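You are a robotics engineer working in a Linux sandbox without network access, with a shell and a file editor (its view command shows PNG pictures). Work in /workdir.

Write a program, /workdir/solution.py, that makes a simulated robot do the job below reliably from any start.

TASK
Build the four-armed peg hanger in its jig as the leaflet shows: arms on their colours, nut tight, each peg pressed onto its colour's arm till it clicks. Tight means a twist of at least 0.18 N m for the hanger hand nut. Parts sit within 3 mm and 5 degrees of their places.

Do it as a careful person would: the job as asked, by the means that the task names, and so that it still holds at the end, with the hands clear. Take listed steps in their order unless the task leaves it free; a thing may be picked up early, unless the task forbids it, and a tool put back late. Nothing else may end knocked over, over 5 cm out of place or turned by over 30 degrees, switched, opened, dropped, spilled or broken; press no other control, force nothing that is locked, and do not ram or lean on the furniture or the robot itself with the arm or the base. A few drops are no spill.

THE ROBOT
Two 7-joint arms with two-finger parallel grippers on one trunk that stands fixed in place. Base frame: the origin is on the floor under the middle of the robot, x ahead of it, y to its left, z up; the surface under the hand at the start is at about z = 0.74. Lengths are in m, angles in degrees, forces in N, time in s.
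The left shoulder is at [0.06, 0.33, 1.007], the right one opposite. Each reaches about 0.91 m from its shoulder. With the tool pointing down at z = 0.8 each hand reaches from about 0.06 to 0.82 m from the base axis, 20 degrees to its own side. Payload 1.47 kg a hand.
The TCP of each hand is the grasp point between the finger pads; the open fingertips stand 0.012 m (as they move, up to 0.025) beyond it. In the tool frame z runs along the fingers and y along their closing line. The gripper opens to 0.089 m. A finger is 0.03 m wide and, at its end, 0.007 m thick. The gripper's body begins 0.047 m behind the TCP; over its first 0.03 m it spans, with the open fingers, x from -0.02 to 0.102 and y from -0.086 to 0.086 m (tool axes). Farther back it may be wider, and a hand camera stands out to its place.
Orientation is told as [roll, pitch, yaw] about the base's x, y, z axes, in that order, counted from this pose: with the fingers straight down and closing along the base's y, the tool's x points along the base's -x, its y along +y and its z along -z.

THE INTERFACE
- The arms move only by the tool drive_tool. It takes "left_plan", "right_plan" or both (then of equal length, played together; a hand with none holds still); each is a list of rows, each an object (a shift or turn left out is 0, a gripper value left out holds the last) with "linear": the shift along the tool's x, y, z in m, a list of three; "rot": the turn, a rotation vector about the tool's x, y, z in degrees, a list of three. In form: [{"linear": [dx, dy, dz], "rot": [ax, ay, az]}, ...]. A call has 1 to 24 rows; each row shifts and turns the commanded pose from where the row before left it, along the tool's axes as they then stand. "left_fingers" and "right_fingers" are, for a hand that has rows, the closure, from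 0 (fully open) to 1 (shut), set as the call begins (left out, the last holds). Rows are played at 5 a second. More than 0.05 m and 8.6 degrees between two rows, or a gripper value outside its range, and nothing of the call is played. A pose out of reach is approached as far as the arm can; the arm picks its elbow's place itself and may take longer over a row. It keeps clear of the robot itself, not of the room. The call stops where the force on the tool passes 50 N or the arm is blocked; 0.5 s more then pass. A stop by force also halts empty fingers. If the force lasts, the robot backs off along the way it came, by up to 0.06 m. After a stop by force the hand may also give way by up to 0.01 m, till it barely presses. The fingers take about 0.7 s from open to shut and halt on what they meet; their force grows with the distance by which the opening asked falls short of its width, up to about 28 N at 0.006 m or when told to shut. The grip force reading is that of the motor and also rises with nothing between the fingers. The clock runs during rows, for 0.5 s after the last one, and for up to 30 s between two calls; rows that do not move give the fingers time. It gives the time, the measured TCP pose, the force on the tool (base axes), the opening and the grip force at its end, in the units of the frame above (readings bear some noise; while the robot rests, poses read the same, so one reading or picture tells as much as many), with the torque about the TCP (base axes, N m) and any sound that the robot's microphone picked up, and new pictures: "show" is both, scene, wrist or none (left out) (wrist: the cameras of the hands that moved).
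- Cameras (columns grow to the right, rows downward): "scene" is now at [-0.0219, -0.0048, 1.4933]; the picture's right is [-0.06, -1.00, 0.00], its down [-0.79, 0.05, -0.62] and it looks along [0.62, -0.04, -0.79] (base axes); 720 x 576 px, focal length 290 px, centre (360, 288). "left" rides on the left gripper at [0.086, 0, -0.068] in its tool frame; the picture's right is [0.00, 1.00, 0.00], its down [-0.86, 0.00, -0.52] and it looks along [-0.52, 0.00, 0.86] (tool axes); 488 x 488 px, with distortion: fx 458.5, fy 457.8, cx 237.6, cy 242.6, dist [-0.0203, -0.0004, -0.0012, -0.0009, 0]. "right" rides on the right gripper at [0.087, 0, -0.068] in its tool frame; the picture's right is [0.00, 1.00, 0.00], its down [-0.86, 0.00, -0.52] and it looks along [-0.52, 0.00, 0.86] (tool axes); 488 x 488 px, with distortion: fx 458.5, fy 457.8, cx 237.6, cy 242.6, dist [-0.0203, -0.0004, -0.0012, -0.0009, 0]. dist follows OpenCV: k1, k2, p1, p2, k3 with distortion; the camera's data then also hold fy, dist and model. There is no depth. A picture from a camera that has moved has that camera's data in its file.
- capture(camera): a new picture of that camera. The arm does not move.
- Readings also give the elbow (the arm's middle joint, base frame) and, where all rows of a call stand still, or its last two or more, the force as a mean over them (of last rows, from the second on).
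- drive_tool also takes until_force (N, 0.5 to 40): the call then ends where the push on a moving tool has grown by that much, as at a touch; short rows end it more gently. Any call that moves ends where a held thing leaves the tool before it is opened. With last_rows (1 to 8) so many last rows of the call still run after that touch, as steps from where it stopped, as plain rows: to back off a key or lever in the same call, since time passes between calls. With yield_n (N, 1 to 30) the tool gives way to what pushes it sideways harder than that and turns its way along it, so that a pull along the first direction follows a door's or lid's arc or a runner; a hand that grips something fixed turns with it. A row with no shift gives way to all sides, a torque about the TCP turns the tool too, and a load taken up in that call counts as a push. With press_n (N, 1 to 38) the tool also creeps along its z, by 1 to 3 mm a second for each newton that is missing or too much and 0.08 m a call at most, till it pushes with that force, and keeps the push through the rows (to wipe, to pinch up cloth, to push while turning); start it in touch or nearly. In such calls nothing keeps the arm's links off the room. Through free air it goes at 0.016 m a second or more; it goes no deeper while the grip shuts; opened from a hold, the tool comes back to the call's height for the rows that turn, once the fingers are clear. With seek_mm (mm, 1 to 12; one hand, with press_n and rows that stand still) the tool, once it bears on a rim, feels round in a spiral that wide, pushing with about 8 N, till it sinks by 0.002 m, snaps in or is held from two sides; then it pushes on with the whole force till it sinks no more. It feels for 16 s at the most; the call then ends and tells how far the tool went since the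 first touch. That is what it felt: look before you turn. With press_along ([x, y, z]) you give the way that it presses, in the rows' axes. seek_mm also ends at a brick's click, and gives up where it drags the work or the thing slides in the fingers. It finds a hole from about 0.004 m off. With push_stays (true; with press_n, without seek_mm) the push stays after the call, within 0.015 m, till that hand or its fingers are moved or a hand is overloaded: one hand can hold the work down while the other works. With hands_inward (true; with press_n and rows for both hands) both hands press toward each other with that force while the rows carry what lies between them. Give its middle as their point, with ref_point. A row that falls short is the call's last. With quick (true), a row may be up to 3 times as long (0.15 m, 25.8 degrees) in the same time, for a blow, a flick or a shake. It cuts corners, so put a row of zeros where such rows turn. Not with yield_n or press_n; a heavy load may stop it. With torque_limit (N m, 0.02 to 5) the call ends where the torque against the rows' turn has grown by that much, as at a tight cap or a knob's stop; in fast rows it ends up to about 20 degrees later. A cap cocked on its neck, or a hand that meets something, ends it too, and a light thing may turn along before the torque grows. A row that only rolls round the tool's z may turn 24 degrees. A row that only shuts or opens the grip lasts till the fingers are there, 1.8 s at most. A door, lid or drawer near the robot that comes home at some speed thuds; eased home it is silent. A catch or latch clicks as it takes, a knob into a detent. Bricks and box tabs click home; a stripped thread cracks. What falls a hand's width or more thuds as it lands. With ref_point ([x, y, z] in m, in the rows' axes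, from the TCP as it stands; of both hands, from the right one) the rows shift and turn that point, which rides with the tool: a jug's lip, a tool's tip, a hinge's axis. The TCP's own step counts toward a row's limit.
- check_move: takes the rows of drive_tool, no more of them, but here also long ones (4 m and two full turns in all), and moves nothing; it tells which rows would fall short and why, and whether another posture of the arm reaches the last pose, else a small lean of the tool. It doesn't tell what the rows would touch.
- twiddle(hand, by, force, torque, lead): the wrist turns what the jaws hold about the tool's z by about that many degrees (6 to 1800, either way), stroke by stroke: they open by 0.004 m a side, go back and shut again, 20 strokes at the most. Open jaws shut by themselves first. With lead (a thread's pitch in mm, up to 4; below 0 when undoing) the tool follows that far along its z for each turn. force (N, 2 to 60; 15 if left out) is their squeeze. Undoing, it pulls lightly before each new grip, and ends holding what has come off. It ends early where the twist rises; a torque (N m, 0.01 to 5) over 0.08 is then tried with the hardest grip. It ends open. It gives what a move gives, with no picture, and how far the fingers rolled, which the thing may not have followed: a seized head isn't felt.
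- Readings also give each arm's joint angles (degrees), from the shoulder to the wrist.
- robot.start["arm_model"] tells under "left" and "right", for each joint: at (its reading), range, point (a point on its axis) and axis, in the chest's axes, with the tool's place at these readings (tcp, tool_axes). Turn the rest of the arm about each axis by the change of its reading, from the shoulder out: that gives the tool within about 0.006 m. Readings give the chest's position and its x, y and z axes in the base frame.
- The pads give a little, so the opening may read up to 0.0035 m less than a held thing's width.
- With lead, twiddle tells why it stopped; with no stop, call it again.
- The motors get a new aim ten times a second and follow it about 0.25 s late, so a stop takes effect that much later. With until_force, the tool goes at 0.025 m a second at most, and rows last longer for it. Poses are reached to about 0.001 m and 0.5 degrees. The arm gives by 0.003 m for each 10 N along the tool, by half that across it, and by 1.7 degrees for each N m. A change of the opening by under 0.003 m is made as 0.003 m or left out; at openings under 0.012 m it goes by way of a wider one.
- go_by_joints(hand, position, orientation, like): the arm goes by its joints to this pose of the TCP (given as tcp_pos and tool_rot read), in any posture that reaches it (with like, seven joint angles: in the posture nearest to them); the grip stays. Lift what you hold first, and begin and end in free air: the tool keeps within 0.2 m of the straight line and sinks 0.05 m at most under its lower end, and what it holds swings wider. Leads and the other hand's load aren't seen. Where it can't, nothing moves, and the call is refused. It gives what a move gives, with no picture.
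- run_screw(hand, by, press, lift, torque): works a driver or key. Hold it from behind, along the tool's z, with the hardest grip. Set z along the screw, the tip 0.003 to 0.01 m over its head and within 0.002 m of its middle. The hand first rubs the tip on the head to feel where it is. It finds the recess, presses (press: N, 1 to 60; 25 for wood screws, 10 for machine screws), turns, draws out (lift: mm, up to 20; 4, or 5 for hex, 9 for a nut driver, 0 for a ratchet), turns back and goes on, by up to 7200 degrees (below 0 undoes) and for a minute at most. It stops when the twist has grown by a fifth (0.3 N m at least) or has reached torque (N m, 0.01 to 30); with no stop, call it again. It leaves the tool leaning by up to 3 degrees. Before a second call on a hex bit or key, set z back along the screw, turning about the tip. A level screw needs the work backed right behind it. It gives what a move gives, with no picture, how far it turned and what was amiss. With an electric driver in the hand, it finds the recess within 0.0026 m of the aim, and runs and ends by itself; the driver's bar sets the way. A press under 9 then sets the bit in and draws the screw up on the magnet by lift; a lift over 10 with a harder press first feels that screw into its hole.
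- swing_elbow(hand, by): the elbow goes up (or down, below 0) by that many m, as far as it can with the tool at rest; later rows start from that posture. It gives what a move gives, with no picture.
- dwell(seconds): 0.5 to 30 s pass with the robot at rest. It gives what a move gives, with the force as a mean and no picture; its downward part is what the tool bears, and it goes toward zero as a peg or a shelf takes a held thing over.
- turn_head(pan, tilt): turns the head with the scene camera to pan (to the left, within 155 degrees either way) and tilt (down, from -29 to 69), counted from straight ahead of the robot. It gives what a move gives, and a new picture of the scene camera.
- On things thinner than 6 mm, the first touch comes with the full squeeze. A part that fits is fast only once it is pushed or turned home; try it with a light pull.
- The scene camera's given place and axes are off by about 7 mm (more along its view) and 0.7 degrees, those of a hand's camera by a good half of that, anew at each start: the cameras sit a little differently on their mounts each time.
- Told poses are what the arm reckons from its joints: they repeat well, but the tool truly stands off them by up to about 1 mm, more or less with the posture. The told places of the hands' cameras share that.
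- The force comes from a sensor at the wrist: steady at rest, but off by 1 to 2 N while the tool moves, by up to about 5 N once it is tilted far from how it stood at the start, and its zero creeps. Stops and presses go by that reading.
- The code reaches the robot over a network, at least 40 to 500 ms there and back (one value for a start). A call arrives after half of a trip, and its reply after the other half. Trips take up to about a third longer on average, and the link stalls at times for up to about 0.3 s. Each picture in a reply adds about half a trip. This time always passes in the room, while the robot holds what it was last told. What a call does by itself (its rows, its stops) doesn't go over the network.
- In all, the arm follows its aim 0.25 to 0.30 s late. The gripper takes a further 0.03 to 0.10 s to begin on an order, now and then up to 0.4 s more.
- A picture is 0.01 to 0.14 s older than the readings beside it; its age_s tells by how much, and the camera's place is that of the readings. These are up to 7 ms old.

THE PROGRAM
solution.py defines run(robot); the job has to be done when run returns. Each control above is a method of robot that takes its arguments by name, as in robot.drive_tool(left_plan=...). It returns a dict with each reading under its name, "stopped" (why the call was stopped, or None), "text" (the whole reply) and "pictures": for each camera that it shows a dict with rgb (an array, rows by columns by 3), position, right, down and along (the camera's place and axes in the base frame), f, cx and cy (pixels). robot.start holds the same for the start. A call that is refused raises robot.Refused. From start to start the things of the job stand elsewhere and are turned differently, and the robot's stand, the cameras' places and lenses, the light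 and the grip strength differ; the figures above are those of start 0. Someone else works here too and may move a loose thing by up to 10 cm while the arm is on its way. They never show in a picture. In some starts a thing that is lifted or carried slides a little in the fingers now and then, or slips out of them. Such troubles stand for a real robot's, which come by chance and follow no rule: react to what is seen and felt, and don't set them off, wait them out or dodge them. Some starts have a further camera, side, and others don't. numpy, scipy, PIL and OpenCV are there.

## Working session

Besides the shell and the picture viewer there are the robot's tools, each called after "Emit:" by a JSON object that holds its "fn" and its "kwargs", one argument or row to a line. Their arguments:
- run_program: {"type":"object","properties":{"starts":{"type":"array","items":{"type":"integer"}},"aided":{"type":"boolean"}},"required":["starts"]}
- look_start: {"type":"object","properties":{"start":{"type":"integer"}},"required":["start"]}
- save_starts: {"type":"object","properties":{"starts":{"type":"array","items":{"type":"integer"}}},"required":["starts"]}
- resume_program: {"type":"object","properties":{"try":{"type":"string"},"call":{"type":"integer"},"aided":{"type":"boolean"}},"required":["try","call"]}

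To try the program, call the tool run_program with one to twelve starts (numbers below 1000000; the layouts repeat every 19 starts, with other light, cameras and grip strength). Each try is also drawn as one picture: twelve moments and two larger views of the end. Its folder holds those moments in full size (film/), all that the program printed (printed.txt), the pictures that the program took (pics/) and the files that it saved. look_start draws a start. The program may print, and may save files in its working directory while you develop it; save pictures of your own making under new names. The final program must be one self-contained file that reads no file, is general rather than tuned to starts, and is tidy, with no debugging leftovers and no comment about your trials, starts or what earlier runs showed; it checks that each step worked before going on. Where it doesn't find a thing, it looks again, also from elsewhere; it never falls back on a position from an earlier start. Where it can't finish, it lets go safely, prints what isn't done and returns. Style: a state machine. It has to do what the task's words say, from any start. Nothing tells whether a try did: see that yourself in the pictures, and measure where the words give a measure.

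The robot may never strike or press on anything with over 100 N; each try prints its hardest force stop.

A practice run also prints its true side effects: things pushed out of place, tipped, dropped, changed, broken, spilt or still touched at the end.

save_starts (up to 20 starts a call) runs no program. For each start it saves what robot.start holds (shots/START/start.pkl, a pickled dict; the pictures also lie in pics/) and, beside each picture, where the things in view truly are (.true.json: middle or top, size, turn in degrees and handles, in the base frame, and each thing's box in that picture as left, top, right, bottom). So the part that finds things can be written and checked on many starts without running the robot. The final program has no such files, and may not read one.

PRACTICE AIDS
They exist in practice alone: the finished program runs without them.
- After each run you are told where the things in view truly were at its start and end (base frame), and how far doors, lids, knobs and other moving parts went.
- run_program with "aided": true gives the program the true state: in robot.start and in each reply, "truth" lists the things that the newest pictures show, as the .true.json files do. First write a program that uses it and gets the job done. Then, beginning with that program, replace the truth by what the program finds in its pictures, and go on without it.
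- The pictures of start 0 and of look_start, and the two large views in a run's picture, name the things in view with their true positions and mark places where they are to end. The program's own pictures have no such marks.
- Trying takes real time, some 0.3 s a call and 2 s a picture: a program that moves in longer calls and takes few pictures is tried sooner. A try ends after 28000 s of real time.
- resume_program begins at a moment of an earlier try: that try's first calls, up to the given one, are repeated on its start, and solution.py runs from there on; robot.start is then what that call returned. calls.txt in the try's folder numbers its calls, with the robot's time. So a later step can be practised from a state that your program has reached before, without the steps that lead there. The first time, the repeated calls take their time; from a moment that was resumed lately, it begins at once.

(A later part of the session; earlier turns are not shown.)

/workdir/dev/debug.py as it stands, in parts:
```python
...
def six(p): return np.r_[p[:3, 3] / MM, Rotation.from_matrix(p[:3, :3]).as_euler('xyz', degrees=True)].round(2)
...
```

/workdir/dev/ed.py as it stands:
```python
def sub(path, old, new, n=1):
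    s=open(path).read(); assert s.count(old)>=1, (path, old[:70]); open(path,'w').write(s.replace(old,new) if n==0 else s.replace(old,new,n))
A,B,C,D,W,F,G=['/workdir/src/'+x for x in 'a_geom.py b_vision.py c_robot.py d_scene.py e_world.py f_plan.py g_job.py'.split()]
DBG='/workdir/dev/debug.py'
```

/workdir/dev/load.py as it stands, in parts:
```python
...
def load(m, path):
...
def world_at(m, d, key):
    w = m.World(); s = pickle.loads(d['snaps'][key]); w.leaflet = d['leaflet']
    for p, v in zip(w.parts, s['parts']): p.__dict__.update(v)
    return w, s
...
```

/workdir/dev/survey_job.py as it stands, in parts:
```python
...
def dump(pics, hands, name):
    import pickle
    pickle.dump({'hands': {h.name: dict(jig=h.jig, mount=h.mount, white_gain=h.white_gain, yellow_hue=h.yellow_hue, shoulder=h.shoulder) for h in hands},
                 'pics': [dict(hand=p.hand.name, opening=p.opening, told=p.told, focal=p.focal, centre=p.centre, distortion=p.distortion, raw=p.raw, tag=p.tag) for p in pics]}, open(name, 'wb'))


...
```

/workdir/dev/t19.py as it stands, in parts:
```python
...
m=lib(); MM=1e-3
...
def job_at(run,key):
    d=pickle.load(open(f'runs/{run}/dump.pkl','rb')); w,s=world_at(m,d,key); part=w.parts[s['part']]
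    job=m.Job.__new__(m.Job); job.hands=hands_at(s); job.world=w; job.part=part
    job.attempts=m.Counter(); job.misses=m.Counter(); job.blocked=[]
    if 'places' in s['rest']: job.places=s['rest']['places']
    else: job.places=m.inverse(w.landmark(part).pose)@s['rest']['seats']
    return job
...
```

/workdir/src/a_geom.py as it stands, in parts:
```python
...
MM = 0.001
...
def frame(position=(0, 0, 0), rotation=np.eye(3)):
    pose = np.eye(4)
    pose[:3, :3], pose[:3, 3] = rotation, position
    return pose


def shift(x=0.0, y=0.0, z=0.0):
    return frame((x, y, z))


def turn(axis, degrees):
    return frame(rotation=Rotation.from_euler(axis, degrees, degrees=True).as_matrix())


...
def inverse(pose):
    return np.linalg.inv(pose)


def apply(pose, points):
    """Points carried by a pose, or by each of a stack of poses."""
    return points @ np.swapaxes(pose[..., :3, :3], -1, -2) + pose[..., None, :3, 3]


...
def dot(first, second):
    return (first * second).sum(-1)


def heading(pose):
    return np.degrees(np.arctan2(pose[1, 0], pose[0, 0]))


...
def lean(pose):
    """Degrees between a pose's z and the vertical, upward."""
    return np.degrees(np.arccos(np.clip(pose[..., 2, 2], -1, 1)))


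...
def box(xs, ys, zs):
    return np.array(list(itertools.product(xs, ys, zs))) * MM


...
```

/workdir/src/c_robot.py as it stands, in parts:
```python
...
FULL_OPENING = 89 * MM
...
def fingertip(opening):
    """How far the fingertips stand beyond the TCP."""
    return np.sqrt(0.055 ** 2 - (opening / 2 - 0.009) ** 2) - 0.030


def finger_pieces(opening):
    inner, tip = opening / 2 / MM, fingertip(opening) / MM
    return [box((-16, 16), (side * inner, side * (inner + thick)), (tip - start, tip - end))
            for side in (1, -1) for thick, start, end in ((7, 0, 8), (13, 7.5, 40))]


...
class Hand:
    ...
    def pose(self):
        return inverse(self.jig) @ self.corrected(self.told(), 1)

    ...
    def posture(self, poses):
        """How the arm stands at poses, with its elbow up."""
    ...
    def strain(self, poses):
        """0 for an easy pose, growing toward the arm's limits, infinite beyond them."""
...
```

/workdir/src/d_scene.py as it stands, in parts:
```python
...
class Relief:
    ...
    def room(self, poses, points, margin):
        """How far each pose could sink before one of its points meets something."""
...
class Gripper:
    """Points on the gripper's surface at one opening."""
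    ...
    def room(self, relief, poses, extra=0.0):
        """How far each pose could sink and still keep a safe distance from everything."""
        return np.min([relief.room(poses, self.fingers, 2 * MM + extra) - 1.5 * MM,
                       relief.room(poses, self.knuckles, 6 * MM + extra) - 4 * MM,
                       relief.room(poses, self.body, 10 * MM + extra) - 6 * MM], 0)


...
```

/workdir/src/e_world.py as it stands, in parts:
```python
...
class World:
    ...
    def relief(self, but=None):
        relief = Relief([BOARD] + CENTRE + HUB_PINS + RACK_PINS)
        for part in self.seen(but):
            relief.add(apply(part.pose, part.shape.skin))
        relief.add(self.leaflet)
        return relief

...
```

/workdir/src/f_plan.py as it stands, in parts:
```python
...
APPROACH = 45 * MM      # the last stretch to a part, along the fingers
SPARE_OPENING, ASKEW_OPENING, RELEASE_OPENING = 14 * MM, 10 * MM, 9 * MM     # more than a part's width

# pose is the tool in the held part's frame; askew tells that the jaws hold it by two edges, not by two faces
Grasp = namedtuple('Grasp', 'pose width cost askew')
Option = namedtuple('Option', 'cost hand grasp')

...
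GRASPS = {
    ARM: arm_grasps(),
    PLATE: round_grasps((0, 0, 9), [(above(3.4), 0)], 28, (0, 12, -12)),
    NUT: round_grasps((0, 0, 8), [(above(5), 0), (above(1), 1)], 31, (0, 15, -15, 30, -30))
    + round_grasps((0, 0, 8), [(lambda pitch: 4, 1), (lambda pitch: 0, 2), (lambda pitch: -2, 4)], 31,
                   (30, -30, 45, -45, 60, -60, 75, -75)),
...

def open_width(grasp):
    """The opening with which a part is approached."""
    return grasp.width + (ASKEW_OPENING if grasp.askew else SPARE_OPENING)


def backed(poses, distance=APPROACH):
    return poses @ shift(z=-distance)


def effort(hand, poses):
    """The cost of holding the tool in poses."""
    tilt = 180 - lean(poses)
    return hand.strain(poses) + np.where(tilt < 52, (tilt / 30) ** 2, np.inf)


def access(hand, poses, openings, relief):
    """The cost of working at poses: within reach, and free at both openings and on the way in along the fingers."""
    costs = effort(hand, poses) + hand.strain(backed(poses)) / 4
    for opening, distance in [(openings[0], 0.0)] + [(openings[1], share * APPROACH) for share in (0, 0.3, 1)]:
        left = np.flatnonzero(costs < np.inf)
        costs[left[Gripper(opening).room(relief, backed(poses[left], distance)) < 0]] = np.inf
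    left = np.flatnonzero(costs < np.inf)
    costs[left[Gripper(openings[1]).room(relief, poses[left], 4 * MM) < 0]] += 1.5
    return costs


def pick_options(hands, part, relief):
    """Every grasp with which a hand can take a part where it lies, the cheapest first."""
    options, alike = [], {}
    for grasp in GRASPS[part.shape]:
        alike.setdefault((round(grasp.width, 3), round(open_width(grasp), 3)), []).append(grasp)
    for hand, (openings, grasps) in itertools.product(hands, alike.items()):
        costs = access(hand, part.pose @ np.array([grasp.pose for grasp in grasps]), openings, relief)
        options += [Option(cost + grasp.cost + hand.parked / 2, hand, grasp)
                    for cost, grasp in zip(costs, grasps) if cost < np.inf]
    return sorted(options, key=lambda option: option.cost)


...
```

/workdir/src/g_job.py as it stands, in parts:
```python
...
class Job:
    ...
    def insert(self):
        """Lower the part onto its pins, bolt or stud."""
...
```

```bash
cd /workdir && cat > dev/t20.py <<'E'
import sys; sys.path.insert(0,'dev')
from t19 import *
for run,key in (('015_start45',(188,'plan')),('015_start48',(208,'plan'))):
    job=job_at(run,key); w,part=job.world,job.part; p0=part.pose; rel=w.relief(part)
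    G=[g for g in m.GRASPS[m.ARM] if abs(g.pose[0,3])<0.013 and (180-m.lean(p0@g.pose))<48 and abs(g.pose[0,2])<0.01]
    for dx in (0,5,10):
        print(run,dx)
        for g in G:
            P=m.shift(dx*MM)@p0@g.pose
            if P[1,0]<0: continue
            gr=m.Gripper(m.open_width(g)); 
            print('   lean %5.1f w %.1f cost %.0f tip'%(np.degrees(np.arcsin(P[0,2])),g.width*1e3,g.cost),(P@m.shift(z=m.fingertip(g.width)))[[0,2],3]*1e3,'room f0,f2,k0,k6,b',np.r_[rel.room(P,gr.fingers,0),rel.room(P,gr.fingers,2*MM),rel.room(P,gr.knuckles,0),rel.room(P,gr.knuckles,6*MM),rel.room(P,gr.body,10*MM)]*1e3,'spare',[round(float(h.posture(P).spare)*1e3) for h in job.hands])
E
python3 dev/t20.py
```

```text
015_start45 0
   lean  43.5 w 18.0 cost 0 tip [179.54 -93.15] room f0,f2,k0,k6,b [-15.17 -21.38 -73.98 -99.39 -93.03] spare [221, 143]
   lean -46.5 w 10.0 cost 2 tip [173.68 -94.28] room f0,f2,k0,k6,b [ -21.28  -23.8  -121.12 -131.2  -170.45] spare [-57, -129]
   lean -46.5 w 10.0 cost 3 tip [176.58 -91.52] room f0,f2,k0,k6,b [ -21.04  -26.08 -121.9  -134.5  -167.7 ] spare [-59, -131]
   lean -46.5 w 10.0 cost 5 tip [178.75 -89.46] room f0,f2,k0,k6,b [ -26.49  -29.01 -124.87 -134.95 -168.1 ] spare [-61, -133]
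   lean -36.5 w 13.0 cost 4 tip [174.33 -94.85] room f0,f2,k0,k6,b [  -8.53  -13.35  -99.22 -111.82 -130.55] spare [-15, -92]
   lean -36.5 w 13.0 cost 5 tip [175.52 -93.25] room f0,f2,k0,k6,b [  -8.53  -11.74  -99.81 -111.4  -129.86] spare [-16, -93]
   lean -36.5 w 13.0 cost 7 tip [176.41 -92.04] room f0,f2,k0,k6,b [ -10.54  -13.27 -101.44 -111.52 -128.65] spare [-17, -93]
   lean -26.5 w 15.6 cost 4 tip [175.08 -95.31] room f0,f2,k0,k6,b [ -4.13  -6.55 -80.29 -90.37 -69.45] spare [28, -53]
   lean -26.5 w 15.6 cost 5 tip [175.97 -93.52] room f0,f2,k0,k6,b [ -3.13  -5.65 -81.02 -91.1  -67.66] spare [27, -54]
   lean -26.5 w 15.6 cost 7 tip [176.64 -92.18] room f0,f2,k0,k6,b [ -3.42  -8.11 -79.67 -89.75 -66.32] spare [26, -54]
   lean -16.5 w 17.7 cost 4 tip [175.89 -95.63] room f0,f2,k0,k6,b [ -2.01  -7.05 -57.6  -67.68 -44.19] spare [72, -13]
   lean -16.5 w 17.7 cost 5 tip [176.45 -93.71] room f0,f2,k0,k6,b [ -0.1   -5.14 -55.68 -65.76 -42.28] spare [72, -14]
   lean -16.5 w 17.7 cost 7 tip [176.88 -92.27] room f0,f2,k0,k6,b [ -3.65  -6.17 -56.76 -69.36 -40.84] spare [71, -14]
   lean  -6.5 w 19.2 cost 4 tip [176.74 -95.8 ] room f0,f2,k0,k6,b [ -2.36  -4.88 -34.13 -44.21 -12.87] spare [117, 26]
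   lean  -6.5 w 19.2 cost 5 tip [176.97 -93.81] room f0,f2,k0,k6,b [ -0.38  -2.9  -32.16 -42.24 -10.88] spare [117, 25]
   lean  -6.5 w 19.2 cost 7 tip [177.14 -92.32] room f0,f2,k0,k6,b [  1.11  -1.41 -30.67 -40.75  -9.39] spare [116, 25]
   lean   3.5 w 20.2 cost 4 tip [177.61 -95.82] room f0,f2,k0,k6,b [ -3.77  -3.77  -1.95 -14.55  14.12] spare [160, 63]
   lean   3.5 w 20.2 cost 5 tip [177.49 -93.83] room f0,f2,k0,k6,b [-1.78 -1.78  2.55 -7.53 16.16] spare [160, 63]
   lean   3.5 w 20.2 cost 7 tip [177.4  -92.33] room f0,f2,k0,k6,b [-0.28 -0.28  4.04 -6.04 17.68] spare [160, 63]
   lean  13.5 w 20.6 cost 2 tip [178.5  -95.69] room f0,f2,k0,k6,b [ -8.67  -8.67  22.93  18.23 -38.88] spare [195, 99]
   lean  13.5 w 20.6 cost 3 tip [178.03 -93.74] room f0,f2,k0,k6,b [ -6.72  -6.72  24.88  22.69 -36.93] spare [195, 100]
   lean  13.5 w 20.6 cost 5 tip [177.68 -92.28] room f0,f2,k0,k6,b [ -5.26  -5.26  26.33  24.15 -35.48] spare [196, 100]
   lean  23.5 w 20.3 cost 2 tip [179.33 -95.41] room f0,f2,k0,k6,b [-13.45 -13.45  16.35  16.35 -61.13] spare [220, 124]
   lean  23.5 w 20.3 cost 3 tip [178.53 -93.58] room f0,f2,k0,k6,b [-11.61 -11.61  18.18  18.18 -59.29] spare [220, 124]
   lean  23.5 w 20.3 cost 5 tip [177.93 -92.2 ] room f0,f2,k0,k6,b [-10.24 -10.24  19.56  19.56 -57.92] spare [221, 125]
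   lean  33.5 w 19.5 cost 2 tip [180.09 -94.99] room f0,f2,k0,k6,b [-10.83 -17.96   7.05 -81.45 -74.58] spare [218, 136]
   lean  33.5 w 19.5 cost 3 tip [178.99 -93.33] room f0,f2,k0,k6,b [ -9.16 -16.3    8.71 -82.28 -72.91] spare [217, 137]
   lean  33.5 w 19.5 cost 5 tip [178.16 -92.08] room f0,f2,k0,k6,b [-15.05 -15.05   9.96 -81.03 -71.66] spare [216, 138]
015_start45 5
   lean  43.5 w 18.0 cost 0 tip [184.54 -93.15] room f0,f2,k0,k6,b [-11.45 -15.17  -7.74 -97.21 -87.53] spare [217, 140]
   lean -46.5 w 10.0 cost 2 tip [178.68 -94.28] room f0,f2,k0,k6,b [ -28.84  -32.36 -129.7  -139.78 -172.9 ] spare [-61, -133]
   lean -46.5 w 10.0 cost 3 tip [181.58 -91.52] room f0,f2,k0,k6,b [ -33.64  -36.16 -133.49 -143.57 -175.21] spare [-64, -135]
   lean -46.5 w 10.0 cost 5 tip [183.75 -89.46] room f0,f2,k0,k6,b [ -34.1   -36.62 -133.94 -144.02 -175.66] spare [-66, -137]
   lean -36.5 w 13.0 cost 4 tip [179.33 -94.85] room f0,f2,k0,k6,b [ -17.47  -20.91 -107.97 -120.57 -139.03] spare [-20, -96]
   lean -36.5 w 13.0 cost 5 tip [180.52 -93.25] room f0,f2,k0,k6,b [ -19.3   -22.04 -111.4  -121.48 -139.18] spare [-21, -97]
   lean -36.5 w 13.0 cost 7 tip [181.41 -92.04] room f0,f2,k0,k6,b [ -18.1   -22.22 -110.19 -120.27 -137.97] spare [-22, -98]
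   lean -26.5 w 15.6 cost 4 tip [180.08 -95.31] room f0,f2,k0,k6,b [ -12.04  -15.    -90.37 -100.45  -77.01] spare [23, -57]
   lean -26.5 w 15.6 cost 5 tip [180.97 -93.52] room f0,f2,k0,k6,b [-12.32 -17.02 -88.58 -98.66 -80.26] spare [22, -58]
   lean -26.5 w 15.6 cost 7 tip [181.64 -92.18] room f0,f2,k0,k6,b [ -11.84  -15.67  -88.93 -101.53  -78.92] spare [22, -58]
   lean -16.5 w 17.7 cost 4 tip [180.89 -95.63] room f0,f2,k0,k6,b [-12.05 -17.09 -67.68 -77.76 -49.23] spare [68, -17]
   lean -16.5 w 17.7 cost 5 tip [181.45 -93.71] room f0,f2,k0,k6,b [-12.7  -15.22 -65.76 -75.84 -52.36] spare [67, -18]
   lean -16.5 w 17.7 cost 7 tip [181.88 -92.27] room f0,f2,k0,k6,b [-11.26 -13.78 -64.32 -74.4  -50.92] spare [67, -18]
   lean  -6.5 w 19.2 cost 4 tip [181.74 -95.8 ] room f0,f2,k0,k6,b [ -9.92 -12.44 -39.19 -51.79 -25.47] spare [112, 22]
   lean  -6.5 w 19.2 cost 5 tip [181.97 -93.81] room f0,f2,k0,k6,b [ -7.94 -10.46 -37.2  -49.8  -23.48] spare [112, 21]
   lean  -6.5 w 19.2 cost 7 tip [182.14 -92.32] room f0,f2,k0,k6,b [ -6.45  -8.97 -35.71 -48.31 -21.99] spare [112, 21]
   lean   3.5 w 20.2 cost 4 tip [182.61 -95.82] room f0,f2,k0,k6,b [ -5.04  -7.57  -9.53 -22.13   6.56] spare [155, 59]
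   lean   3.5 w 20.2 cost 5 tip [182.49 -93.83] room f0,f2,k0,k6,b [ -3.04  -5.58  -7.53 -20.13   8.56] spare [155, 59]
   lean   3.5 w 20.2 cost 7 tip [182.4  -92.33] room f0,f2,k0,k6,b [ -1.55  -4.08  -6.04 -18.64  10.05] spare [155, 59]
   lean  13.5 w 20.6 cost 2 tip [183.5  -95.69] room f0,f2,k0,k6,b [-0.55 -1.61 20.75 10.67 -2.29] spare [191, 95]
   lean  13.5 w 20.6 cost 3 tip [183.03 -93.74] room f0,f2,k0,k6,b [ 1.39  0.33 22.69 12.61 -0.35] spare [191, 96]
   lean  13.5 w 20.6 cost 5 tip [182.68 -92.28] room f0,f2,k0,k6,b [ 2.85  1.79 24.15 14.07  1.11] spare [192, 96]
   lean  23.5 w 20.3 cost 2 tip [184.33 -95.41] room f0,f2,k0,k6,b [ -3.93  -5.6   16.35  16.35 -51.13] spare [215, 120]
   lean  23.5 w 20.3 cost 3 tip [183.53 -93.58] room f0,f2,k0,k6,b [ -2.09  -3.77  18.18  18.18 -49.29] spare [216, 121]
   lean  23.5 w 20.3 cost 5 tip [182.93 -92.2 ] room f0,f2,k0,k6,b [ -2.39  -2.39  19.56  19.56 -57.92] spare [217, 122]
   lean  33.5 w 19.5 cost 2 tip [185.09 -94.99] room f0,f2,k0,k6,b [ -7.13 -10.83   7.05   7.05 -74.58] spare [221, 133]
   lean  33.5 w 19.5 cost 3 tip [183.99 -93.33] room f0,f2,k0,k6,b [ -5.46  -9.16   8.71   8.71 -72.91] spare [220, 134]
   lean  33.5 w 19.5 cost 5 tip [183.16 -92.08] room f0,f2,k0,k6,b [ -7.91  -7.91   9.96   9.96 -71.66] spare [219, 135]
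015_start45 10
   lean  43.5 w 18.0 cost 0 tip [189.54 -93.15] room f0,f2,k0,k6,b [ -8.69  -8.96  -7.74  -7.74 -87.53] spare [214, 138]
   lean -46.5 w 10.0 cost 2 tip [183.68 -94.28] room f0,f2,k0,k6,b [ -38.92  -41.44 -138.76 -148.84 -180.48] spare [-66, -137]
   lean -46.5 w 10.0 cost 3 tip [186.58 -91.52] room f0,f2,k0,k6,b [ -38.68  -43.72 -139.54 -152.14 -181.03] spare [-69, -140]
   lean -46.5 w 10.0 cost 5 tip [188.75 -89.46] room f0,f2,k0,k6,b [ -44.13  -46.65 -142.51 -152.59 -181.13] spare [-71, -142]
   lean -36.5 w 13.0 cost 4 tip [184.33 -94.85] room f0,f2,k0,k6,b [ -28.47  -30.99 -119.38 -129.46 -140.79] spare [-25, -100]
   lean -36.5 w 13.0 cost 5 tip [185.52 -93.25] room f0,f2,k0,k6,b [ -26.86  -30.98 -118.96 -129.04 -139.18] spare [-26, -101]
   lean -36.5 w 13.0 cost 7 tip [186.41 -92.04] room f0,f2,k0,k6,b [ -28.18  -30.91 -119.08 -129.16 -137.97] spare [-27, -102]
   lean -26.5 w 15.6 cost 4 tip [185.08 -95.31] room f0,f2,k0,k6,b [ -21.33  -26.37  -97.93 -108.01  -87.09] spare [18, -61]
   lean -26.5 w 15.6 cost 5 tip [185.97 -93.52] room f0,f2,k0,k6,b [ -20.77  -25.35  -98.66 -110.43  -85.3 ] spare [18, -62]
   lean -26.5 w 15.6 cost 7 tip [186.64 -92.18] room f0,f2,k0,k6,b [ -23.23  -25.75  -97.31 -109.09  -83.96] spare [17, -63]
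   lean -16.5 w 17.7 cost 4 tip [185.89 -95.63] room f0,f2,k0,k6,b [-22.17 -24.69 -75.24 -85.32 -61.83] spare [63, -22]
   lean -16.5 w 17.7 cost 5 tip [186.45 -93.71] room f0,f2,k0,k6,b [-20.26 -22.78 -73.32 -83.4  -59.92] spare [62, -22]
   lean -16.5 w 17.7 cost 7 tip [186.88 -92.27] room f0,f2,k0,k6,b [-21.29 -23.81 -74.4  -87.   -58.48] spare [62, -23]
   lean  -6.5 w 19.2 cost 4 tip [186.74 -95.8 ] room f0,f2,k0,k6,b [-20.   -22.52 -51.77 -61.85 -33.03] spare [108, 18]
   lean  -6.5 w 19.2 cost 5 tip [186.97 -93.81] room f0,f2,k0,k6,b [-18.02 -20.54 -49.8  -59.88 -31.04] spare [107, 17]
   lean  -6.5 w 19.2 cost 7 tip [187.14 -92.32] room f0,f2,k0,k6,b [-16.53 -19.05 -48.31 -58.39 -29.55] spare [107, 17]
   lean   3.5 w 20.2 cost 4 tip [187.61 -95.82] room f0,f2,k0,k6,b [-15.12 -17.64 -22.11 -32.19  -3.52] spare [151, 55]
   lean   3.5 w 20.2 cost 5 tip [187.49 -93.83] room f0,f2,k0,k6,b [-13.08 -15.6  -15.09 -25.17  -1.48] spare [151, 55]
   lean   3.5 w 20.2 cost 7 tip [187.4  -92.33] room f0,f2,k0,k6,b [ -9.4  -11.92 -13.6  -23.68   0.04] spare [151, 55]
   lean  13.5 w 20.6 cost 2 tip [188.5  -95.69] room f0,f2,k0,k6,b [ -8.98 -11.5   10.67   0.59   0.14] spare [186, 92]
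   lean  13.5 w 20.6 cost 3 tip [188.03 -93.74] room f0,f2,k0,k6,b [-7.03 -9.55 15.13  5.05  2.09] spare [187, 92]
   lean  13.5 w 20.6 cost 5 tip [187.68 -92.28] room f0,f2,k0,k6,b [-3.01 -8.05 16.59  6.51  3.54] spare [187, 92]
   lean  23.5 w 20.3 cost 2 tip [189.33 -95.41] room f0,f2,k0,k6,b [ -5.08  -7.6   16.35  16.35 -28.28] spare [211, 117]
   lean  23.5 w 20.3 cost 3 tip [188.53 -93.58] room f0,f2,k0,k6,b [ -2.09  -3.25  18.18  18.18 -49.29] spare [212, 118]
   lean  23.5 w 20.3 cost 5 tip [187.93 -92.2 ] room f0,f2,k0,k6,b [ -0.72  -1.87  19.56  19.56 -47.92] spare [213, 118]
   lean  33.5 w 19.5 cost 2 tip [190.09 -94.99] room f0,f2,k0,k6,b [ -6.9   -6.9    7.05   7.05 -64.58] spare [224, 130]
   lean  33.5 w 19.5 cost 3 tip [188.99 -93.33] room f0,f2,k0,k6,b [ -5.23  -5.23   8.71   8.71 -72.91] spare [223, 131]
   lean  33.5 w 19.5 cost 5 tip [188.16 -92.08] room f0,f2,k0,k6,b [ -3.98  -3.98   9.96   9.96 -71.66] spare [222, 132]
015_start48 0
   lean  46.0 w 18.0 cost 0 tip [181.02 -92.79] room f0,f2,k0,k6,b [-16.32 -16.32 -11.65 -11.65 -56.93] spare [60, 55]
   lean  36.0 w 19.5 cost 2 tip [181.66 -94.62] room f0,f2,k0,k6,b [-11.96 -11.96   3.23   3.23 -47.88] spare [44, 42]
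   lean  36.0 w 19.5 cost 3 tip [180.49 -93.  ] room f0,f2,k0,k6,b [-10.34 -17.15   4.85   4.85 -46.26] spare [45, 43]
   lean  36.0 w 19.5 cost 5 tip [179.6  -91.79] room f0,f2,k0,k6,b [ -9.13 -16.03   6.06   6.06 -45.05] spare [46, 44]
   lean  26.1 w 20.3 cost 2 tip [180.92 -95.07] room f0,f2,k0,k6,b [ -6.76 -14.43  14.72  14.72 -38.86] spare [21, 20]
   lean  26.1 w 20.3 cost 3 tip [180.04 -93.27] room f0,f2,k0,k6,b [-12.52 -12.67  16.51  16.51 -37.07] spare [22, 21]
   lean  26.1 w 20.3 cost 5 tip [179.38 -91.92] room f0,f2,k0,k6,b [-11.22 -11.33  17.86  17.86 -35.72] spare [22, 22]
   lean  16.1 w 20.6 cost 2 tip [180.11 -95.38] room f0,f2,k0,k6,b [ -9.64  -9.74  21.49  21.49 -21.59] spare [-13, -12]
   lean  16.1 w 20.6 cost 3 tip [179.55 -93.46] room f0,f2,k0,k6,b [-7.75 -7.82 23.41 23.41 -9.87] spare [-12, -11]
   lean  16.1 w 20.6 cost 5 tip [179.14 -92.02] room f0,f2,k0,k6,b [-6.38 -6.38 24.85 24.85 -8.43] spare [-12, -11]
   lean   6.1 w 20.2 cost 4 tip [178.96 -95.52] room f0,f2,k0,k6,b [-4.78 -4.82 27.5  27.5  55.38] spare [-54, -47]
   lean   6.1 w 20.2 cost 5 tip [178.74 -93.53] room f0,f2,k0,k6,b [-2.83 -2.83 29.49 29.49 57.37] spare [-54, -47]
   lean   6.1 w 20.2 cost 7 tip [178.58 -92.04] room f0,f2,k0,k6,b [-1.34 -1.34 30.98 30.98 58.86] spare [-54, -47]
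   lean  -3.9 w 19.2 cost 4 tip [178.09 -95.53] room f0,f2,k0,k6,b [ 0.14  0.07 35.59 32.36 62.8 ] spare [-97, -88]
   lean  -3.9 w 19.2 cost 5 tip [178.22 -93.54] room f0,f2,k0,k6,b [ 2.17  2.07 37.59 34.36 64.8 ] spare [-97, -88]
   lean  -3.9 w 19.2 cost 7 tip [178.32 -92.04] room f0,f2,k0,k6,b [ 3.67  3.57 39.08 35.85 66.29] spare [-98, -89]
   lean -13.9 w 17.7 cost 4 tip [177.23 -95.4 ] room f0,f2,k0,k6,b [-0.31 -0.31 29.42 16.82 42.2 ] spare [-142, -132]
   lean -13.9 w 17.7 cost 5 tip [177.7  -93.46] room f0,f2,k0,k6,b [ 1.64  1.64 31.36 18.76 44.14] spare [-143, -132]
   lean -13.9 w 17.7 cost 7 tip [178.06 -92.  ] room f0,f2,k0,k6,b [ 3.09  3.09 32.82 20.22 45.6 ] spare [-143, -132]
   lean -23.9 w 15.6 cost 4 tip [176.4  -95.12] room f0,f2,k0,k6,b [-3.18 -3.18  2.75 -7.33 14.77] spare [-187, -175]
   lean -23.9 w 15.6 cost 5 tip [177.21 -93.29] room f0,f2,k0,k6,b [-1.35 -1.35  4.58 -5.5  16.6 ] spare [-188, -176]
   lean -23.9 w 15.6 cost 7 tip [177.82 -91.92] room f0,f2,k0,k6,b [ 0.02  0.02  5.95 -4.13 15.45] spare [-189, -177]
   lean -33.8 w 13.0 cost 4 tip [175.64 -94.7 ] room f0,f2,k0,k6,b [ -4.84  -4.84 -14.17 -24.25 -47.61] spare [-231, -218]
   lean -33.8 w 13.0 cost 5 tip [176.75 -93.04] room f0,f2,k0,k6,b [ -3.18  -3.18 -15.03 -27.63 -47.23] spare [-233, -219]
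   lean -33.8 w 13.0 cost 7 tip [177.59 -91.79] room f0,f2,k0,k6,b [ -1.93  -1.93 -13.79 -26.39 -47.23] spare [-233, -220]
   lean -43.8 w 10.0 cost 2 tip [174.96 -94.15] room f0,f2,k0,k6,b [  -7.46   -7.46  -34.47  -46.05 -123.73] spare [-274, -259]
   lean -43.8 w 10.0 cost 3 tip [177.73 -91.27] room f0,f2,k0,k6,b [  -4.57   -4.57  -38.13  -48.21 -122.61] spare [-276, -261]
   lean -43.8 w 10.0 cost 5 tip [179.81 -89.1 ] room f0,f2,k0,k6,b [  -2.41   -2.41  -41.01  -51.09 -120.45] spare [-278, -263]
015_start48 5
   lean  46.0 w 18.0 cost 0 tip [186.02 -92.79] room f0,f2,k0,k6,b [-12.77 -12.77 -11.65 -11.65 -56.93] spare [57, 51]
   lean  36.0 w 19.5 cost 2 tip [186.66 -94.62] room f0,f2,k0,k6,b [ -8.21  -8.39   3.23   3.23 -47.88] spare [40, 38]
   lean  36.0 w 19.5 cost 3 tip [185.49 -93.  ] room f0,f2,k0,k6,b [ -6.6  -10.24   4.85   4.85 -46.26] spare [41, 39]
   lean  36.0 w 19.5 cost 5 tip [184.6  -91.79] room f0,f2,k0,k6,b [ -5.57  -9.13   6.06   6.06 -45.05] spare [42, 40]
   lean  26.1 w 20.3 cost 2 tip [185.92 -95.07] room f0,f2,k0,k6,b [ -4.56  -6.5   14.72  14.72 -38.86] spare [17, 16]
   lean  26.1 w 20.3 cost 3 tip [185.04 -93.27] room f0,f2,k0,k6,b [ -2.76  -4.91  16.51  16.51 -37.07] spare [17, 17]
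   lean  26.1 w 20.3 cost 5 tip [184.38 -91.92] room f0,f2,k0,k6,b [ -1.42  -3.62  17.86  17.86 -35.72] spare [18, 17]
   lean  16.1 w 20.6 cost 2 tip [185.11 -95.38] room f0,f2,k0,k6,b [-1.28 -1.28 21.49 21.49  2.91] spare [-17, -16]
   lean  16.1 w 20.6 cost 3 tip [184.55 -93.46] room f0,f2,k0,k6,b [ 0.64  0.53 23.41 23.41  4.83] spare [-17, -16]
   lean  16.1 w 20.6 cost 5 tip [184.14 -92.02] room f0,f2,k0,k6,b [ 2.08  1.92 24.85 24.85  6.27] spare [-16, -15]
   lean   6.1 w 20.2 cost 4 tip [183.96 -95.52] room f0,f2,k0,k6,b [ 2.36  2.36 30.05 27.5  55.38] spare [-59, -51]
   lean   6.1 w 20.2 cost 5 tip [183.74 -93.53] room f0,f2,k0,k6,b [ 4.35  4.35 29.66 29.49 57.37] spare [-59, -51]
   lean   6.1 w 20.2 cost 7 tip [183.58 -92.04] room f0,f2,k0,k6,b [ 5.84  5.84 31.15 30.98 58.86] spare [-58, -51]
   lean  -3.9 w 19.2 cost 4 tip [183.09 -95.53] room f0,f2,k0,k6,b [ 3.21  3.21 40.18 34.9  60.49] spare [-102, -93]
   lean  -3.9 w 19.2 cost 5 tip [183.22 -93.54] room f0,f2,k0,k6,b [ 5.21  5.21 42.17 36.9  62.48] spare [-102, -93]
   lean  -3.9 w 19.2 cost 7 tip [183.32 -92.04] room f0,f2,k0,k6,b [ 6.7   6.7  45.14 38.39 63.98] spare [-102, -93]
   lean -13.9 w 17.7 cost 4 tip [182.23 -95.4 ] room f0,f2,k0,k6,b [-0.31 -0.31 21.86 11.78 34.64] spare [-147, -136]
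   lean -13.9 w 17.7 cost 5 tip [182.7  -93.46] room f0,f2,k0,k6,b [ 1.64  1.64 18.76  8.68 34.06] spare [-147, -137]
   lean -13.9 w 17.7 cost 7 tip [183.06 -92.  ] room f0,f2,k0,k6,b [ 3.09  3.09 20.22 10.14 35.52] spare [-148, -137]
   lean -23.9 w 15.6 cost 4 tip [181.4  -95.12] room f0,f2,k0,k6,b [ -3.18  -3.18  -2.29 -14.89   7.21] spare [-192, -180]
   lean -23.9 w 15.6 cost 5 tip [182.21 -93.29] room f0,f2,k0,k6,b [ -1.35  -1.35  -1.1  -13.06   6.52] spare [-193, -181]
   lean -23.9 w 15.6 cost 7 tip [182.82 -91.92] room f0,f2,k0,k6,b [  0.02   0.02  -4.13 -14.21   7.89] spare [-193, -181]
   lean -33.8 w 13.0 cost 4 tip [180.64 -94.7 ] room f0,f2,k0,k6,b [ -4.84  -4.84 -24.25 -34.33 -55.17] spare [-236, -223]
   lean -33.8 w 13.0 cost 5 tip [181.75 -93.04] room f0,f2,k0,k6,b [ -3.18  -3.18 -22.59 -35.1  -56.03] spare [-237, -224]
   lean -33.8 w 13.0 cost 7 tip [182.59 -91.79] room f0,f2,k0,k6,b [ -1.93  -1.93 -26.39 -36.47 -55.27] spare [-238, -224]
   lean -43.8 w 10.0 cost 2 tip [179.96 -94.15] room f0,f2,k0,k6,b [  -7.46   -7.46  -46.05  -56.13 -125.49] spare [-278, -263]
   lean -43.8 w 10.0 cost 3 tip [182.73 -91.27] room f0,f2,k0,k6,b [  -4.57   -4.57  -46.7   -56.78 -127.5 ] spare [-281, -266]
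   lean -43.8 w 10.0 cost 5 tip [184.81 -89.1 ] room f0,f2,k0,k6,b [  -2.41   -2.41  -47.06  -58.65 -127.86] spare [-283, -268]
015_start48 10
   lean  46.0 w 18.0 cost 0 tip [191.02 -92.79] room f0,f2,k0,k6,b [ -9.15 -10.34 -11.65 -11.65 -56.93] spare [53, 48]
   lean  36.0 w 19.5 cost 2 tip [191.66 -94.62] room f0,f2,k0,k6,b [ -7.41  -7.41   3.23   3.23 -47.88] spare [36, 34]
   lean  36.0 w 19.5 cost 3 tip [190.49 -93.  ] room f0,f2,k0,k6,b [ -5.8   -5.8    4.85   4.85 -46.26] spare [37, 35]
   lean  36.0 w 19.5 cost 5 tip [189.6  -91.79] room f0,f2,k0,k6,b [ -4.59  -4.59   6.06   6.06 -45.05] spare [38, 36]
   lean  26.1 w 20.3 cost 2 tip [190.92 -95.07] room f0,f2,k0,k6,b [ -4.56  -4.56  14.72  14.72 -20.53] spare [12, 12]
   lean  26.1 w 20.3 cost 3 tip [190.04 -93.27] room f0,f2,k0,k6,b [ -2.76  -2.76  16.51  16.51 -27.89] spare [13, 12]
   lean  26.1 w 20.3 cost 5 tip [189.38 -91.92] room f0,f2,k0,k6,b [ -1.42  -1.42  17.86  17.86 -26.54] spare [14, 13]
   lean  16.1 w 20.6 cost 2 tip [190.11 -95.38] room f0,f2,k0,k6,b [-1.28 -1.28 23.43 21.49 17.63] spare [-22, -21]
   lean  16.1 w 20.6 cost 3 tip [189.55 -93.46] room f0,f2,k0,k6,b [ 0.64  0.64 23.58 23.41 19.51] spare [-21, -20]
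   lean  16.1 w 20.6 cost 5 tip [189.14 -92.02] room f0,f2,k0,k6,b [ 2.08  2.08 25.02 24.85 11.19] spare [-21, -20]
   lean   6.1 w 20.2 cost 4 tip [188.96 -95.52] room f0,f2,k0,k6,b [ 2.36  2.36 33.84 27.67 55.38] spare [-63, -56]
   lean   6.1 w 20.2 cost 5 tip [188.74 -93.53] room f0,f2,k0,k6,b [ 4.35  4.35 35.83 29.66 57.37] spare [-63, -56]
   lean   6.1 w 20.2 cost 7 tip [188.58 -92.04] room f0,f2,k0,k6,b [ 5.84  5.84 37.32 31.15 58.86] spare [-63, -56]
   lean  -3.9 w 19.2 cost 4 tip [188.09 -95.53] room f0,f2,k0,k6,b [ 3.21  3.21 37.42 27.34 52.93] spare [-106, -97]
   lean  -3.9 w 19.2 cost 5 tip [188.22 -93.54] room f0,f2,k0,k6,b [ 5.21  5.21 39.42 29.34 54.92] spare [-106, -98]
   lean  -3.9 w 19.2 cost 7 tip [188.32 -92.04] room f0,f2,k0,k6,b [ 6.7   6.7  40.91 30.83 56.42] spare [-107, -98]
   lean -13.9 w 17.7 cost 4 tip [187.23 -95.4 ] room f0,f2,k0,k6,b [-0.31 -0.31 11.78 -0.82 24.56] spare [-151, -141]
   lean -13.9 w 17.7 cost 5 tip [187.7  -93.46] room f0,f2,k0,k6,b [ 1.64  1.64 13.72  1.12 26.5 ] spare [-152, -141]
   lean -13.9 w 17.7 cost 7 tip [188.06 -92.  ] room f0,f2,k0,k6,b [ 3.09  3.09 15.18  2.58 27.96] spare [-152, -142]
   lean -23.9 w 15.6 cost 4 tip [186.4  -95.12] room f0,f2,k0,k6,b [ -3.18  -3.18 -14.89 -24.97  -2.87] spare [-197, -185]
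   lean -23.9 w 15.6 cost 5 tip [187.21 -93.29] room f0,f2,k0,k6,b [ -1.35  -1.35 -13.06 -23.14  -1.04] spare [-197, -185]
   lean -23.9 w 15.6 cost 7 tip [187.82 -91.92] room f0,f2,k0,k6,b [  0.02   0.02 -11.69 -21.77  -2.19] spare [-198, -186]
   lean -33.8 w 13.0 cost 4 tip [185.64 -94.7 ] room f0,f2,k0,k6,b [ -4.84  -4.84 -31.81 -41.89 -61.19] spare [-241, -227]
   lean -33.8 w 13.0 cost 5 tip [186.75 -93.04] room f0,f2,k0,k6,b [ -3.18  -3.18 -32.67 -45.27 -64.08] spare [-242, -228]
   lean -33.8 w 13.0 cost 7 tip [187.59 -91.79] room f0,f2,k0,k6,b [ -1.93  -1.93 -33.86 -44.03 -62.83] spare [-243, -229]
   lean -43.8 w 10.0 cost 2 tip [184.96 -94.15] room f0,f2,k0,k6,b [  -7.46   -7.46  -52.11  -63.69 -132.91] spare [-283, -268]
   lean -43.8 w 10.0 cost 3 tip [187.73 -91.27] room f0,f2,k0,k6,b [  -4.57   -4.57  -55.77  -68.37 -131.78] spare [-286, -271]
   lean -43.8 w 10.0 cost 5 tip [189.81 -89.1 ] room f0,f2,k0,k6,b [  -2.41   -2.41  -58.65  -68.73 -129.62] spare [-287, -273]
```

```bash
cd /workdir && cp -r src /tmp/src_015 && python3 - <<'E'
import sys; sys.path.insert(0,'dev')
from ed import *
sub(C,'''    return [box((-16, 16), (side * inner, side * (inner + thick)), (tip - start, tip - end))
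            for side in (1, -1) for thick, start, end in ((7, 0, 8), (13, 7.5, 40))]
''','''    return [np.concatenate([box((-half, half), (side * inner, side * (inner + thick)), [tip - up]) for half, up in outline])
            for side in (1, -1) for thick, outline in ((7, [(16, 0), (16, 14)]), (13, [(11, 7.5), (16, 13), (16, 40)]))]
''')
sub(F,'''SPARE_OPENING, ASKEW_OPENING, RELEASE_OPENING = 14 * MM, 10 * MM, 9 * MM     # more than a part's width

# pose is the tool in the held part's frame; askew tells that the jaws hold it by two edges, not by two faces
Grasp = namedtuple('Grasp', 'pose width cost askew')
''','''SPARE_OPENING, RELEASE_OPENING = 14 * MM, 9 * MM        # more than a part's width
SPARE_OPENINGS = [(SPARE_OPENING, 0), (9 * MM, 1), (5 * MM, 4)]     # less where there is no room, and the cost

# pose is the tool in the held part's frame; askew tells that the jaws hold it by two edges, not by two faces;
# opening is that with which the part is approached
Grasp = namedtuple('Grasp', 'pose width cost askew opening', defaults=[FULL_OPENING])
''')
sub(F,'''def open_width(grasp):
    """The opening with which a part is approached."""
    return grasp.width + (ASKEW_OPENING if grasp.askew else SPARE_OPENING)


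''','')
sub(F,'''def pick_options(hands, part, relief):
    """Every grasp with which a hand can take a part where it lies, the cheapest first."""
    options, alike = [], {}
    for grasp in GRASPS[part.shape]:
        alike.setdefault((round(grasp.width, 3), round(open_width(grasp), 3)), []).append(grasp)
    for hand, (openings, grasps) in itertools.product(hands, alike.items()):
        costs = access(hand, part.pose @ np.array([grasp.pose for grasp in grasps]), openings, relief)
        options += [Option(cost + grasp.cost + hand.parked / 2, hand, grasp)
                    for cost, grasp in zip(costs, grasps) if cost < np.inf]
    return sorted(options, key=lambda option: option.cost)
''','''def pick_options(hands, part, relief, way=(0, 0, 0)):
    """Every grasp with which a hand can take a part where it lies, or some way from there, the cheapest first."""
    options, alike = [], {}
    for grasp in GRASPS[part.shape]:
        alike.setdefault(round(grasp.width, 3), []).append(grasp)
    for hand, (width, grasps) in itertools.product(hands, alike.items()):
        poses = frame(way) @ part.pose @ np.array([grasp.pose for grasp in grasps])
        left = np.flatnonzero(access(hand, poses, [width], relief) < np.inf)
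        for spare, extra in SPARE_OPENINGS:
            costs = access(hand, poses[left], [width + spare], relief) + extra + hand.parked / 2
            options += [Option(cost + grasps[index].cost, hand, grasps[index]._replace(opening=width + spare))
                        for cost, index in zip(costs, left) if cost < np.inf]
            left = left[costs == np.inf]
    return sorted(options, key=lambda option: option.cost)


def shoves(hands, part, relief):
    """Ways to push a part sideways, with the open fingers round its top, to where grasps reach it.

    Each is the number of those grasps, the hand, the grasp from which to push, and the tool's way.
    """
    for distance, angle in itertools.product((5 * MM, 9 * MM, 15 * MM), (0, 90, 180, 270)):
        along = turn('z', heading(part.pose) + angle)[:3, 0]
        if relief.room(frame(distance * along) @ part.pose, part.shape.cloud, 2 * MM) < -3 * MM:
            continue
        options = pick_options(hands, part, relief, distance * along)
        for (_, hand, grasp), lift in itertools.product(options[:30], (3 * MM, 5 * MM, 7 * MM, 10 * MM)):
            grasp = grasp._replace(pose=backed(grasp.pose, lift))
            start, points = part.pose @ grasp.pose, apply(inverse(grasp.pose), part.shape.skin)
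            points = points[(abs(points[:, 0]) < 12 * MM) & (points[:, 2] < fingertip(grasp.opening) - 2.5 * MM)]
            across = dot(start[:3, 1], along)
            if len(points) and abs(across) > 0.8:
                way = along * (distance + grasp.opening / 2 + (np.sign(across) * points[:, 1]).min())
                if access(hand, np.array([start, frame(way) @ start]), [grasp.opening], relief).max() < np.inf:
                    yield len(options), hand, grasp, way
                    break
''')
sub(F,'''    """The cost of working at poses: within reach, and free at both openings and on the way in along the fingers."""
    costs = effort(hand, poses) + hand.strain(backed(poses)) / 4
    for opening, distance in [(openings[0], 0.0)] + [(openings[1], share * APPROACH) for share in (0, 0.3, 1)]:
        left = np.flatnonzero(costs < np.inf)
        costs[left[Gripper(opening).room(relief, backed(poses[left], distance)) < 0]] = np.inf
    left = np.flatnonzero(costs < np.inf)
    costs[left[Gripper(openings[1]).room(relief, poses[left], 4 * MM) < 0]] += 1.5
''','''    """The cost of working at poses: within reach, free at the openings, and at the last one on the way in."""
    costs = effort(hand, poses) + hand.strain(backed(poses)) / 4
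    for opening, distance in [(each, 0.0) for each in openings] + [(openings[-1], share * APPROACH) for share in (0.3, 1)]:
        left = np.flatnonzero(costs < np.inf)
        costs[left[Gripper(opening).room(relief, backed(poses[left], distance)) < 0]] = np.inf
    left = np.flatnonzero(costs < np.inf)
    costs[left[Gripper(openings[-1]).room(relief, poses[left], 4 * MM) < 0]] += 1.5
''')
E
cat > dev/t20.py <<'E'
import sys; sys.path.insert(0,'dev')
from t19 import *
for run,key in (('015_start45',(188,'plan')),('015_start48',(208,'plan'))):
  for first in (0,1):
    job=job_at(run,key); w,part=job.world,job.part
    if first:
        d=pickle.load(open(f'runs/{run}/dump.pkl','rb')); k0=min(k for k in d['snaps'] if k[1]=='next_step'); w0,_=world_at(m,d,k0)
        for a,b in zip(w.parts,w0.parts):
            if a is not part: a.pose,a.seat=b.pose,b.seat
    rel=w.relief(part); t=time.time()
    for dx in (0,3,5,7,9,12,15):
        o=m.pick_options(job.hands,part,rel,(dx*MM,0,0))
        print(run,first,dx,len(o),[(round(float(x.cost),1),x.hand.name[0],round(180-m.lean(part.pose@x.grasp.pose)),round((x.grasp.opening-x.grasp.width)*1e3)) for x in o[:3]])
    for n,h,g,way in m.shoves(job.hands,part,rel): print('  shove',n,h.name,six(g.pose),round(g.opening*1e3),way*1e3)
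    print(round(time.time()-t,1))
E
python3 dev/t20.py
```

```text
015_start45 0 0 0 []
015_start45 0 3 0 []
015_start45 0 5 91 [(9.3, 'r', 19, 5), (9.4, 'r', 19, 5), (9.4, 'l', 14, 5)]
015_start45 0 7 48 [(9.9, 'r', 19, 5), (10.0, 'r', 19, 5), (10.8, 'r', 19, 5)]
015_start45 0 9 0 []
015_start45 0 12 0 []
015_start45 0 15 0 []
2.4
015_start45 1 0 0 []
015_start45 1 3 0 []
015_start45 1 5 96 [(9.3, 'r', 19, 5), (9.4, 'r', 19, 5), (9.4, 'l', 14, 5)]
015_start45 1 7 52 [(9.9, 'r', 19, 5), (10.0, 'r', 19, 5), (10.8, 'r', 19, 5)]
015_start45 1 9 0 []
015_start45 1 12 0 []
015_start45 1 15 0 []
2.3
015_start48 0 0 0 []
015_start48 0 3 9 [(12.1, 'r', 16, 9), (12.1, 'r', 16, 9), (12.5, 'r', 21, 5)]
015_start48 0 5 12 [(9.6, 'r', 21, 9), (9.6, 'r', 21, 9), (9.8, 'r', 21, 9)]
015_start48 0 7 12 [(9.8, 'r', 21, 9), (9.8, 'r', 21, 9), (10.0, 'r', 21, 9)]
015_start48 0 9 8 [(8.6, 'r', 21, 9), (8.6, 'r', 21, 9), (8.9, 'r', 31, 9)]
015_start48 0 12 8 [(8.9, 'r', 21, 9), (8.9, 'r', 21, 9), (9.0, 'r', 31, 9)]
015_start48 0 15 4 [(9.2, 'r', 31, 9), (9.2, 'r', 31, 9), (9.7, 'r', 21, 9)]
1.7
015_start48 1 0 0 []
015_start48 1 3 13 [(10.4, 'r', 21, 9), (10.4, 'r', 21, 9), (12.1, 'r', 16, 9)]
015_start48 1 5 13 [(9.6, 'r', 21, 9), (9.6, 'r', 21, 9), (9.8, 'r', 21, 9)]
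015_start48 1 7 12 [(9.1, 'r', 21, 9), (9.1, 'r', 21, 9), (9.8, 'r', 21, 9)]
015_start48 1 9 9 [(8.6, 'r', 21, 9), (8.6, 'r', 21, 9), (8.7, 'r', 31, 9)]
015_start48 1 12 9 [(8.9, 'r', 21, 9), (8.9, 'r', 21, 9), (9.0, 'r', 31, 9)]
015_start48 1 15 6 [(9.2, 'r', 31, 9), (9.2, 'r', 31, 9), (9.7, 'r', 21, 9)]
1.7
```

```bash
cd /workdir && cat > dev/t21.py <<'E'
import sys; sys.path.insert(0,'dev')
from t19 import *
for run,key in (('015_start45',(188,'plan')),('015_start48',(208,'plan'))):
    job=job_at(run,key); w,part=job.world,job.part; rel=w.relief(part); along=np.array([1.,0,0]); distance=5*MM
    print(rel.room(m.frame(distance*along)@part.pose,part.shape.cloud,2*MM))
    for _,hand,g in m.pick_options(job.hands,part,rel,distance*along)[:5:2]:
        print(hand.name,six(g.pose))
        for lift in (3,5,7,10):
            P=m.backed(g.pose,lift*MM); start=part.pose@P; pts=m.apply(m.inverse(P),part.shape.skin); pts=pts[abs(pts[:,0])<15*MM]
            gr=m.Gripper(g.opening); e=m.frame(along*0.009)@start
            print('  ',lift,'engage',round((m.fingertip(g.opening)-pts[:,2].min())*1e3,1),'across',round(start[0,1],2),[np.r_[rel.room(q,gr.fingers,2*MM)-1.5*MM,rel.room(q,gr.knuckles,6*MM)-4*MM,rel.room(q,gr.body,10*MM)-6*MM,hand.posture(q).spare]*1e3 for q in (start,e)])
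E
python3 dev/t21.py
```

```text
[-0.]
right [-21.2  -12.44 -16.54  30.75 -12.09 172.89]
   3 engage 8.6 across 0.97 [array([ -4.32,  22.92,  31.58, 150.6 ]), array([ -1.48,   8.23,  23.67, 143.44])]
   5 engage 6.6 across 0.97 [array([ -2.43,  24.81,  33.47, 150.73]), array([  0.41,  10.12,  25.56, 143.57])]
   7 engage 4.6 across 0.97 [array([ -0.54,  26.69,  35.35, 150.85]), array([  2.3 ,  12.  ,  31.21, 143.69])]
   10 engage 1.6 across 0.97 [array([  2.29,  29.53,  38.19, 151.01]), array([  8.48,  17.35,  34.04, 143.86])]
left [-15.   -10.99 -14.04  30.    -0.   180.  ]
   3 engage 8.3 across 0.97 [array([ -4.99,  24.11,  12.39, 109.84]), array([ -1.2 ,   8.7 ,  30.34, 103.07])]
   5 engage 6.3 across 0.97 [array([ -3.04,  26.05,  14.34, 110.22]), array([  0.75,  10.65,  32.29, 103.45])]
   7 engage 4.3 across 0.97 [array([ -1.1 ,  27.99,  11.83, 110.6 ]), array([  3.87,  15.11,  34.23, 103.83])]
   10 engage 1.3 across 0.97 [array([  1.82,  30.91,  14.74, 111.15]), array([  7.93,  18.03,  42.19, 104.38])]
right [-36.2  -12.44 -16.54  30.75 -12.09 172.89]
   3 engage 8.6 across 0.97 [array([ -4.29,  22.94,  31.6 , 142.12]), array([ -1.45,   8.25,  23.69, 135.06])]
   5 engage 6.6 across 0.97 [array([ -2.41,  24.83,  33.49, 142.23]), array([  0.43,  10.14,  25.58, 135.17])]
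   7 engage 4.6 across 0.97 [array([ -0.52,  26.72,  -1.51, 142.33]), array([  2.32,  12.03,  32.5 , 135.27])]
   10 engage 1.6 across 0.97 [array([  2.31,  29.55,   1.32, 142.46]), array([  9.47,  17.38,  35.34, 135.41])]
[-0.]
right [ -21.58   13.19  -17.84  -30.75  -12.09 -172.89]
   3 engage 6.5 across -0.96 [array([-4.45, 22.35, 30.87, 14.65]), array([ 3.05, 22.35, 35.39,  6.34])]
   5 engage 4.5 across -0.96 [array([-2.59, 24.21, 32.73, 15.37]), array([ 4.91, 24.21, 37.26,  7.06])]
   7 engage 2.5 across -0.96 [array([-0.73, 26.07, 34.6 , 16.1 ]), array([ 6.77, 26.07, 39.12,  7.78])]
   10 engage -0.5 across -0.96 [array([ 2.07, 28.86, 37.39, 17.17]), array([ 9.56, 28.86, 37.39,  8.85])]
right [ -36.58   13.19  -17.84  -30.75  -12.09 -172.89]
   3 engage 6.7 across -0.96 [array([-4.53, 22.26, 19.11, 19.04]), array([ 2.96, 22.26, 35.31, 10.68])]
   5 engage 4.7 across -0.96 [array([-2.67, 24.12, 20.97, 19.76]), array([ 4.82, 24.12, 37.17, 11.4 ])]
   7 engage 2.7 across -0.96 [array([-0.81, 25.99, 22.83, 20.48]), array([ 6.68, 25.99, 39.03, 12.11])]
   10 engage -0.3 across -0.96 [array([ 1.98, 28.78, 25.62, 21.55]), array([ 9.48, 28.78, 41.82, 13.17])]
right [ -28.43   13.77  -18.84  -32.72  -22.31 -166.29]
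   3 engage 7.2 across -0.96 [array([-4.46, 19.32,  4.52, 21.9 ]), array([ 2.62, 19.32,  4.52, 13.84])]
   5 engage 5.2 across -0.96 [array([-2.73, 21.04, -7.22, 22.66]), array([ 4.34, 21.04,  6.24, 14.6 ])]
   7 engage 3.2 across -0.96 [array([-1.01, 22.76, -7.45, 23.42]), array([ 6.07, 22.76,  7.96, 15.35])]
   10 engage 0.2 across -0.96 [array([ 1.57, 25.35, -4.87, 24.56]), array([ 8.65, 25.35,  7.08, 16.48])]
```

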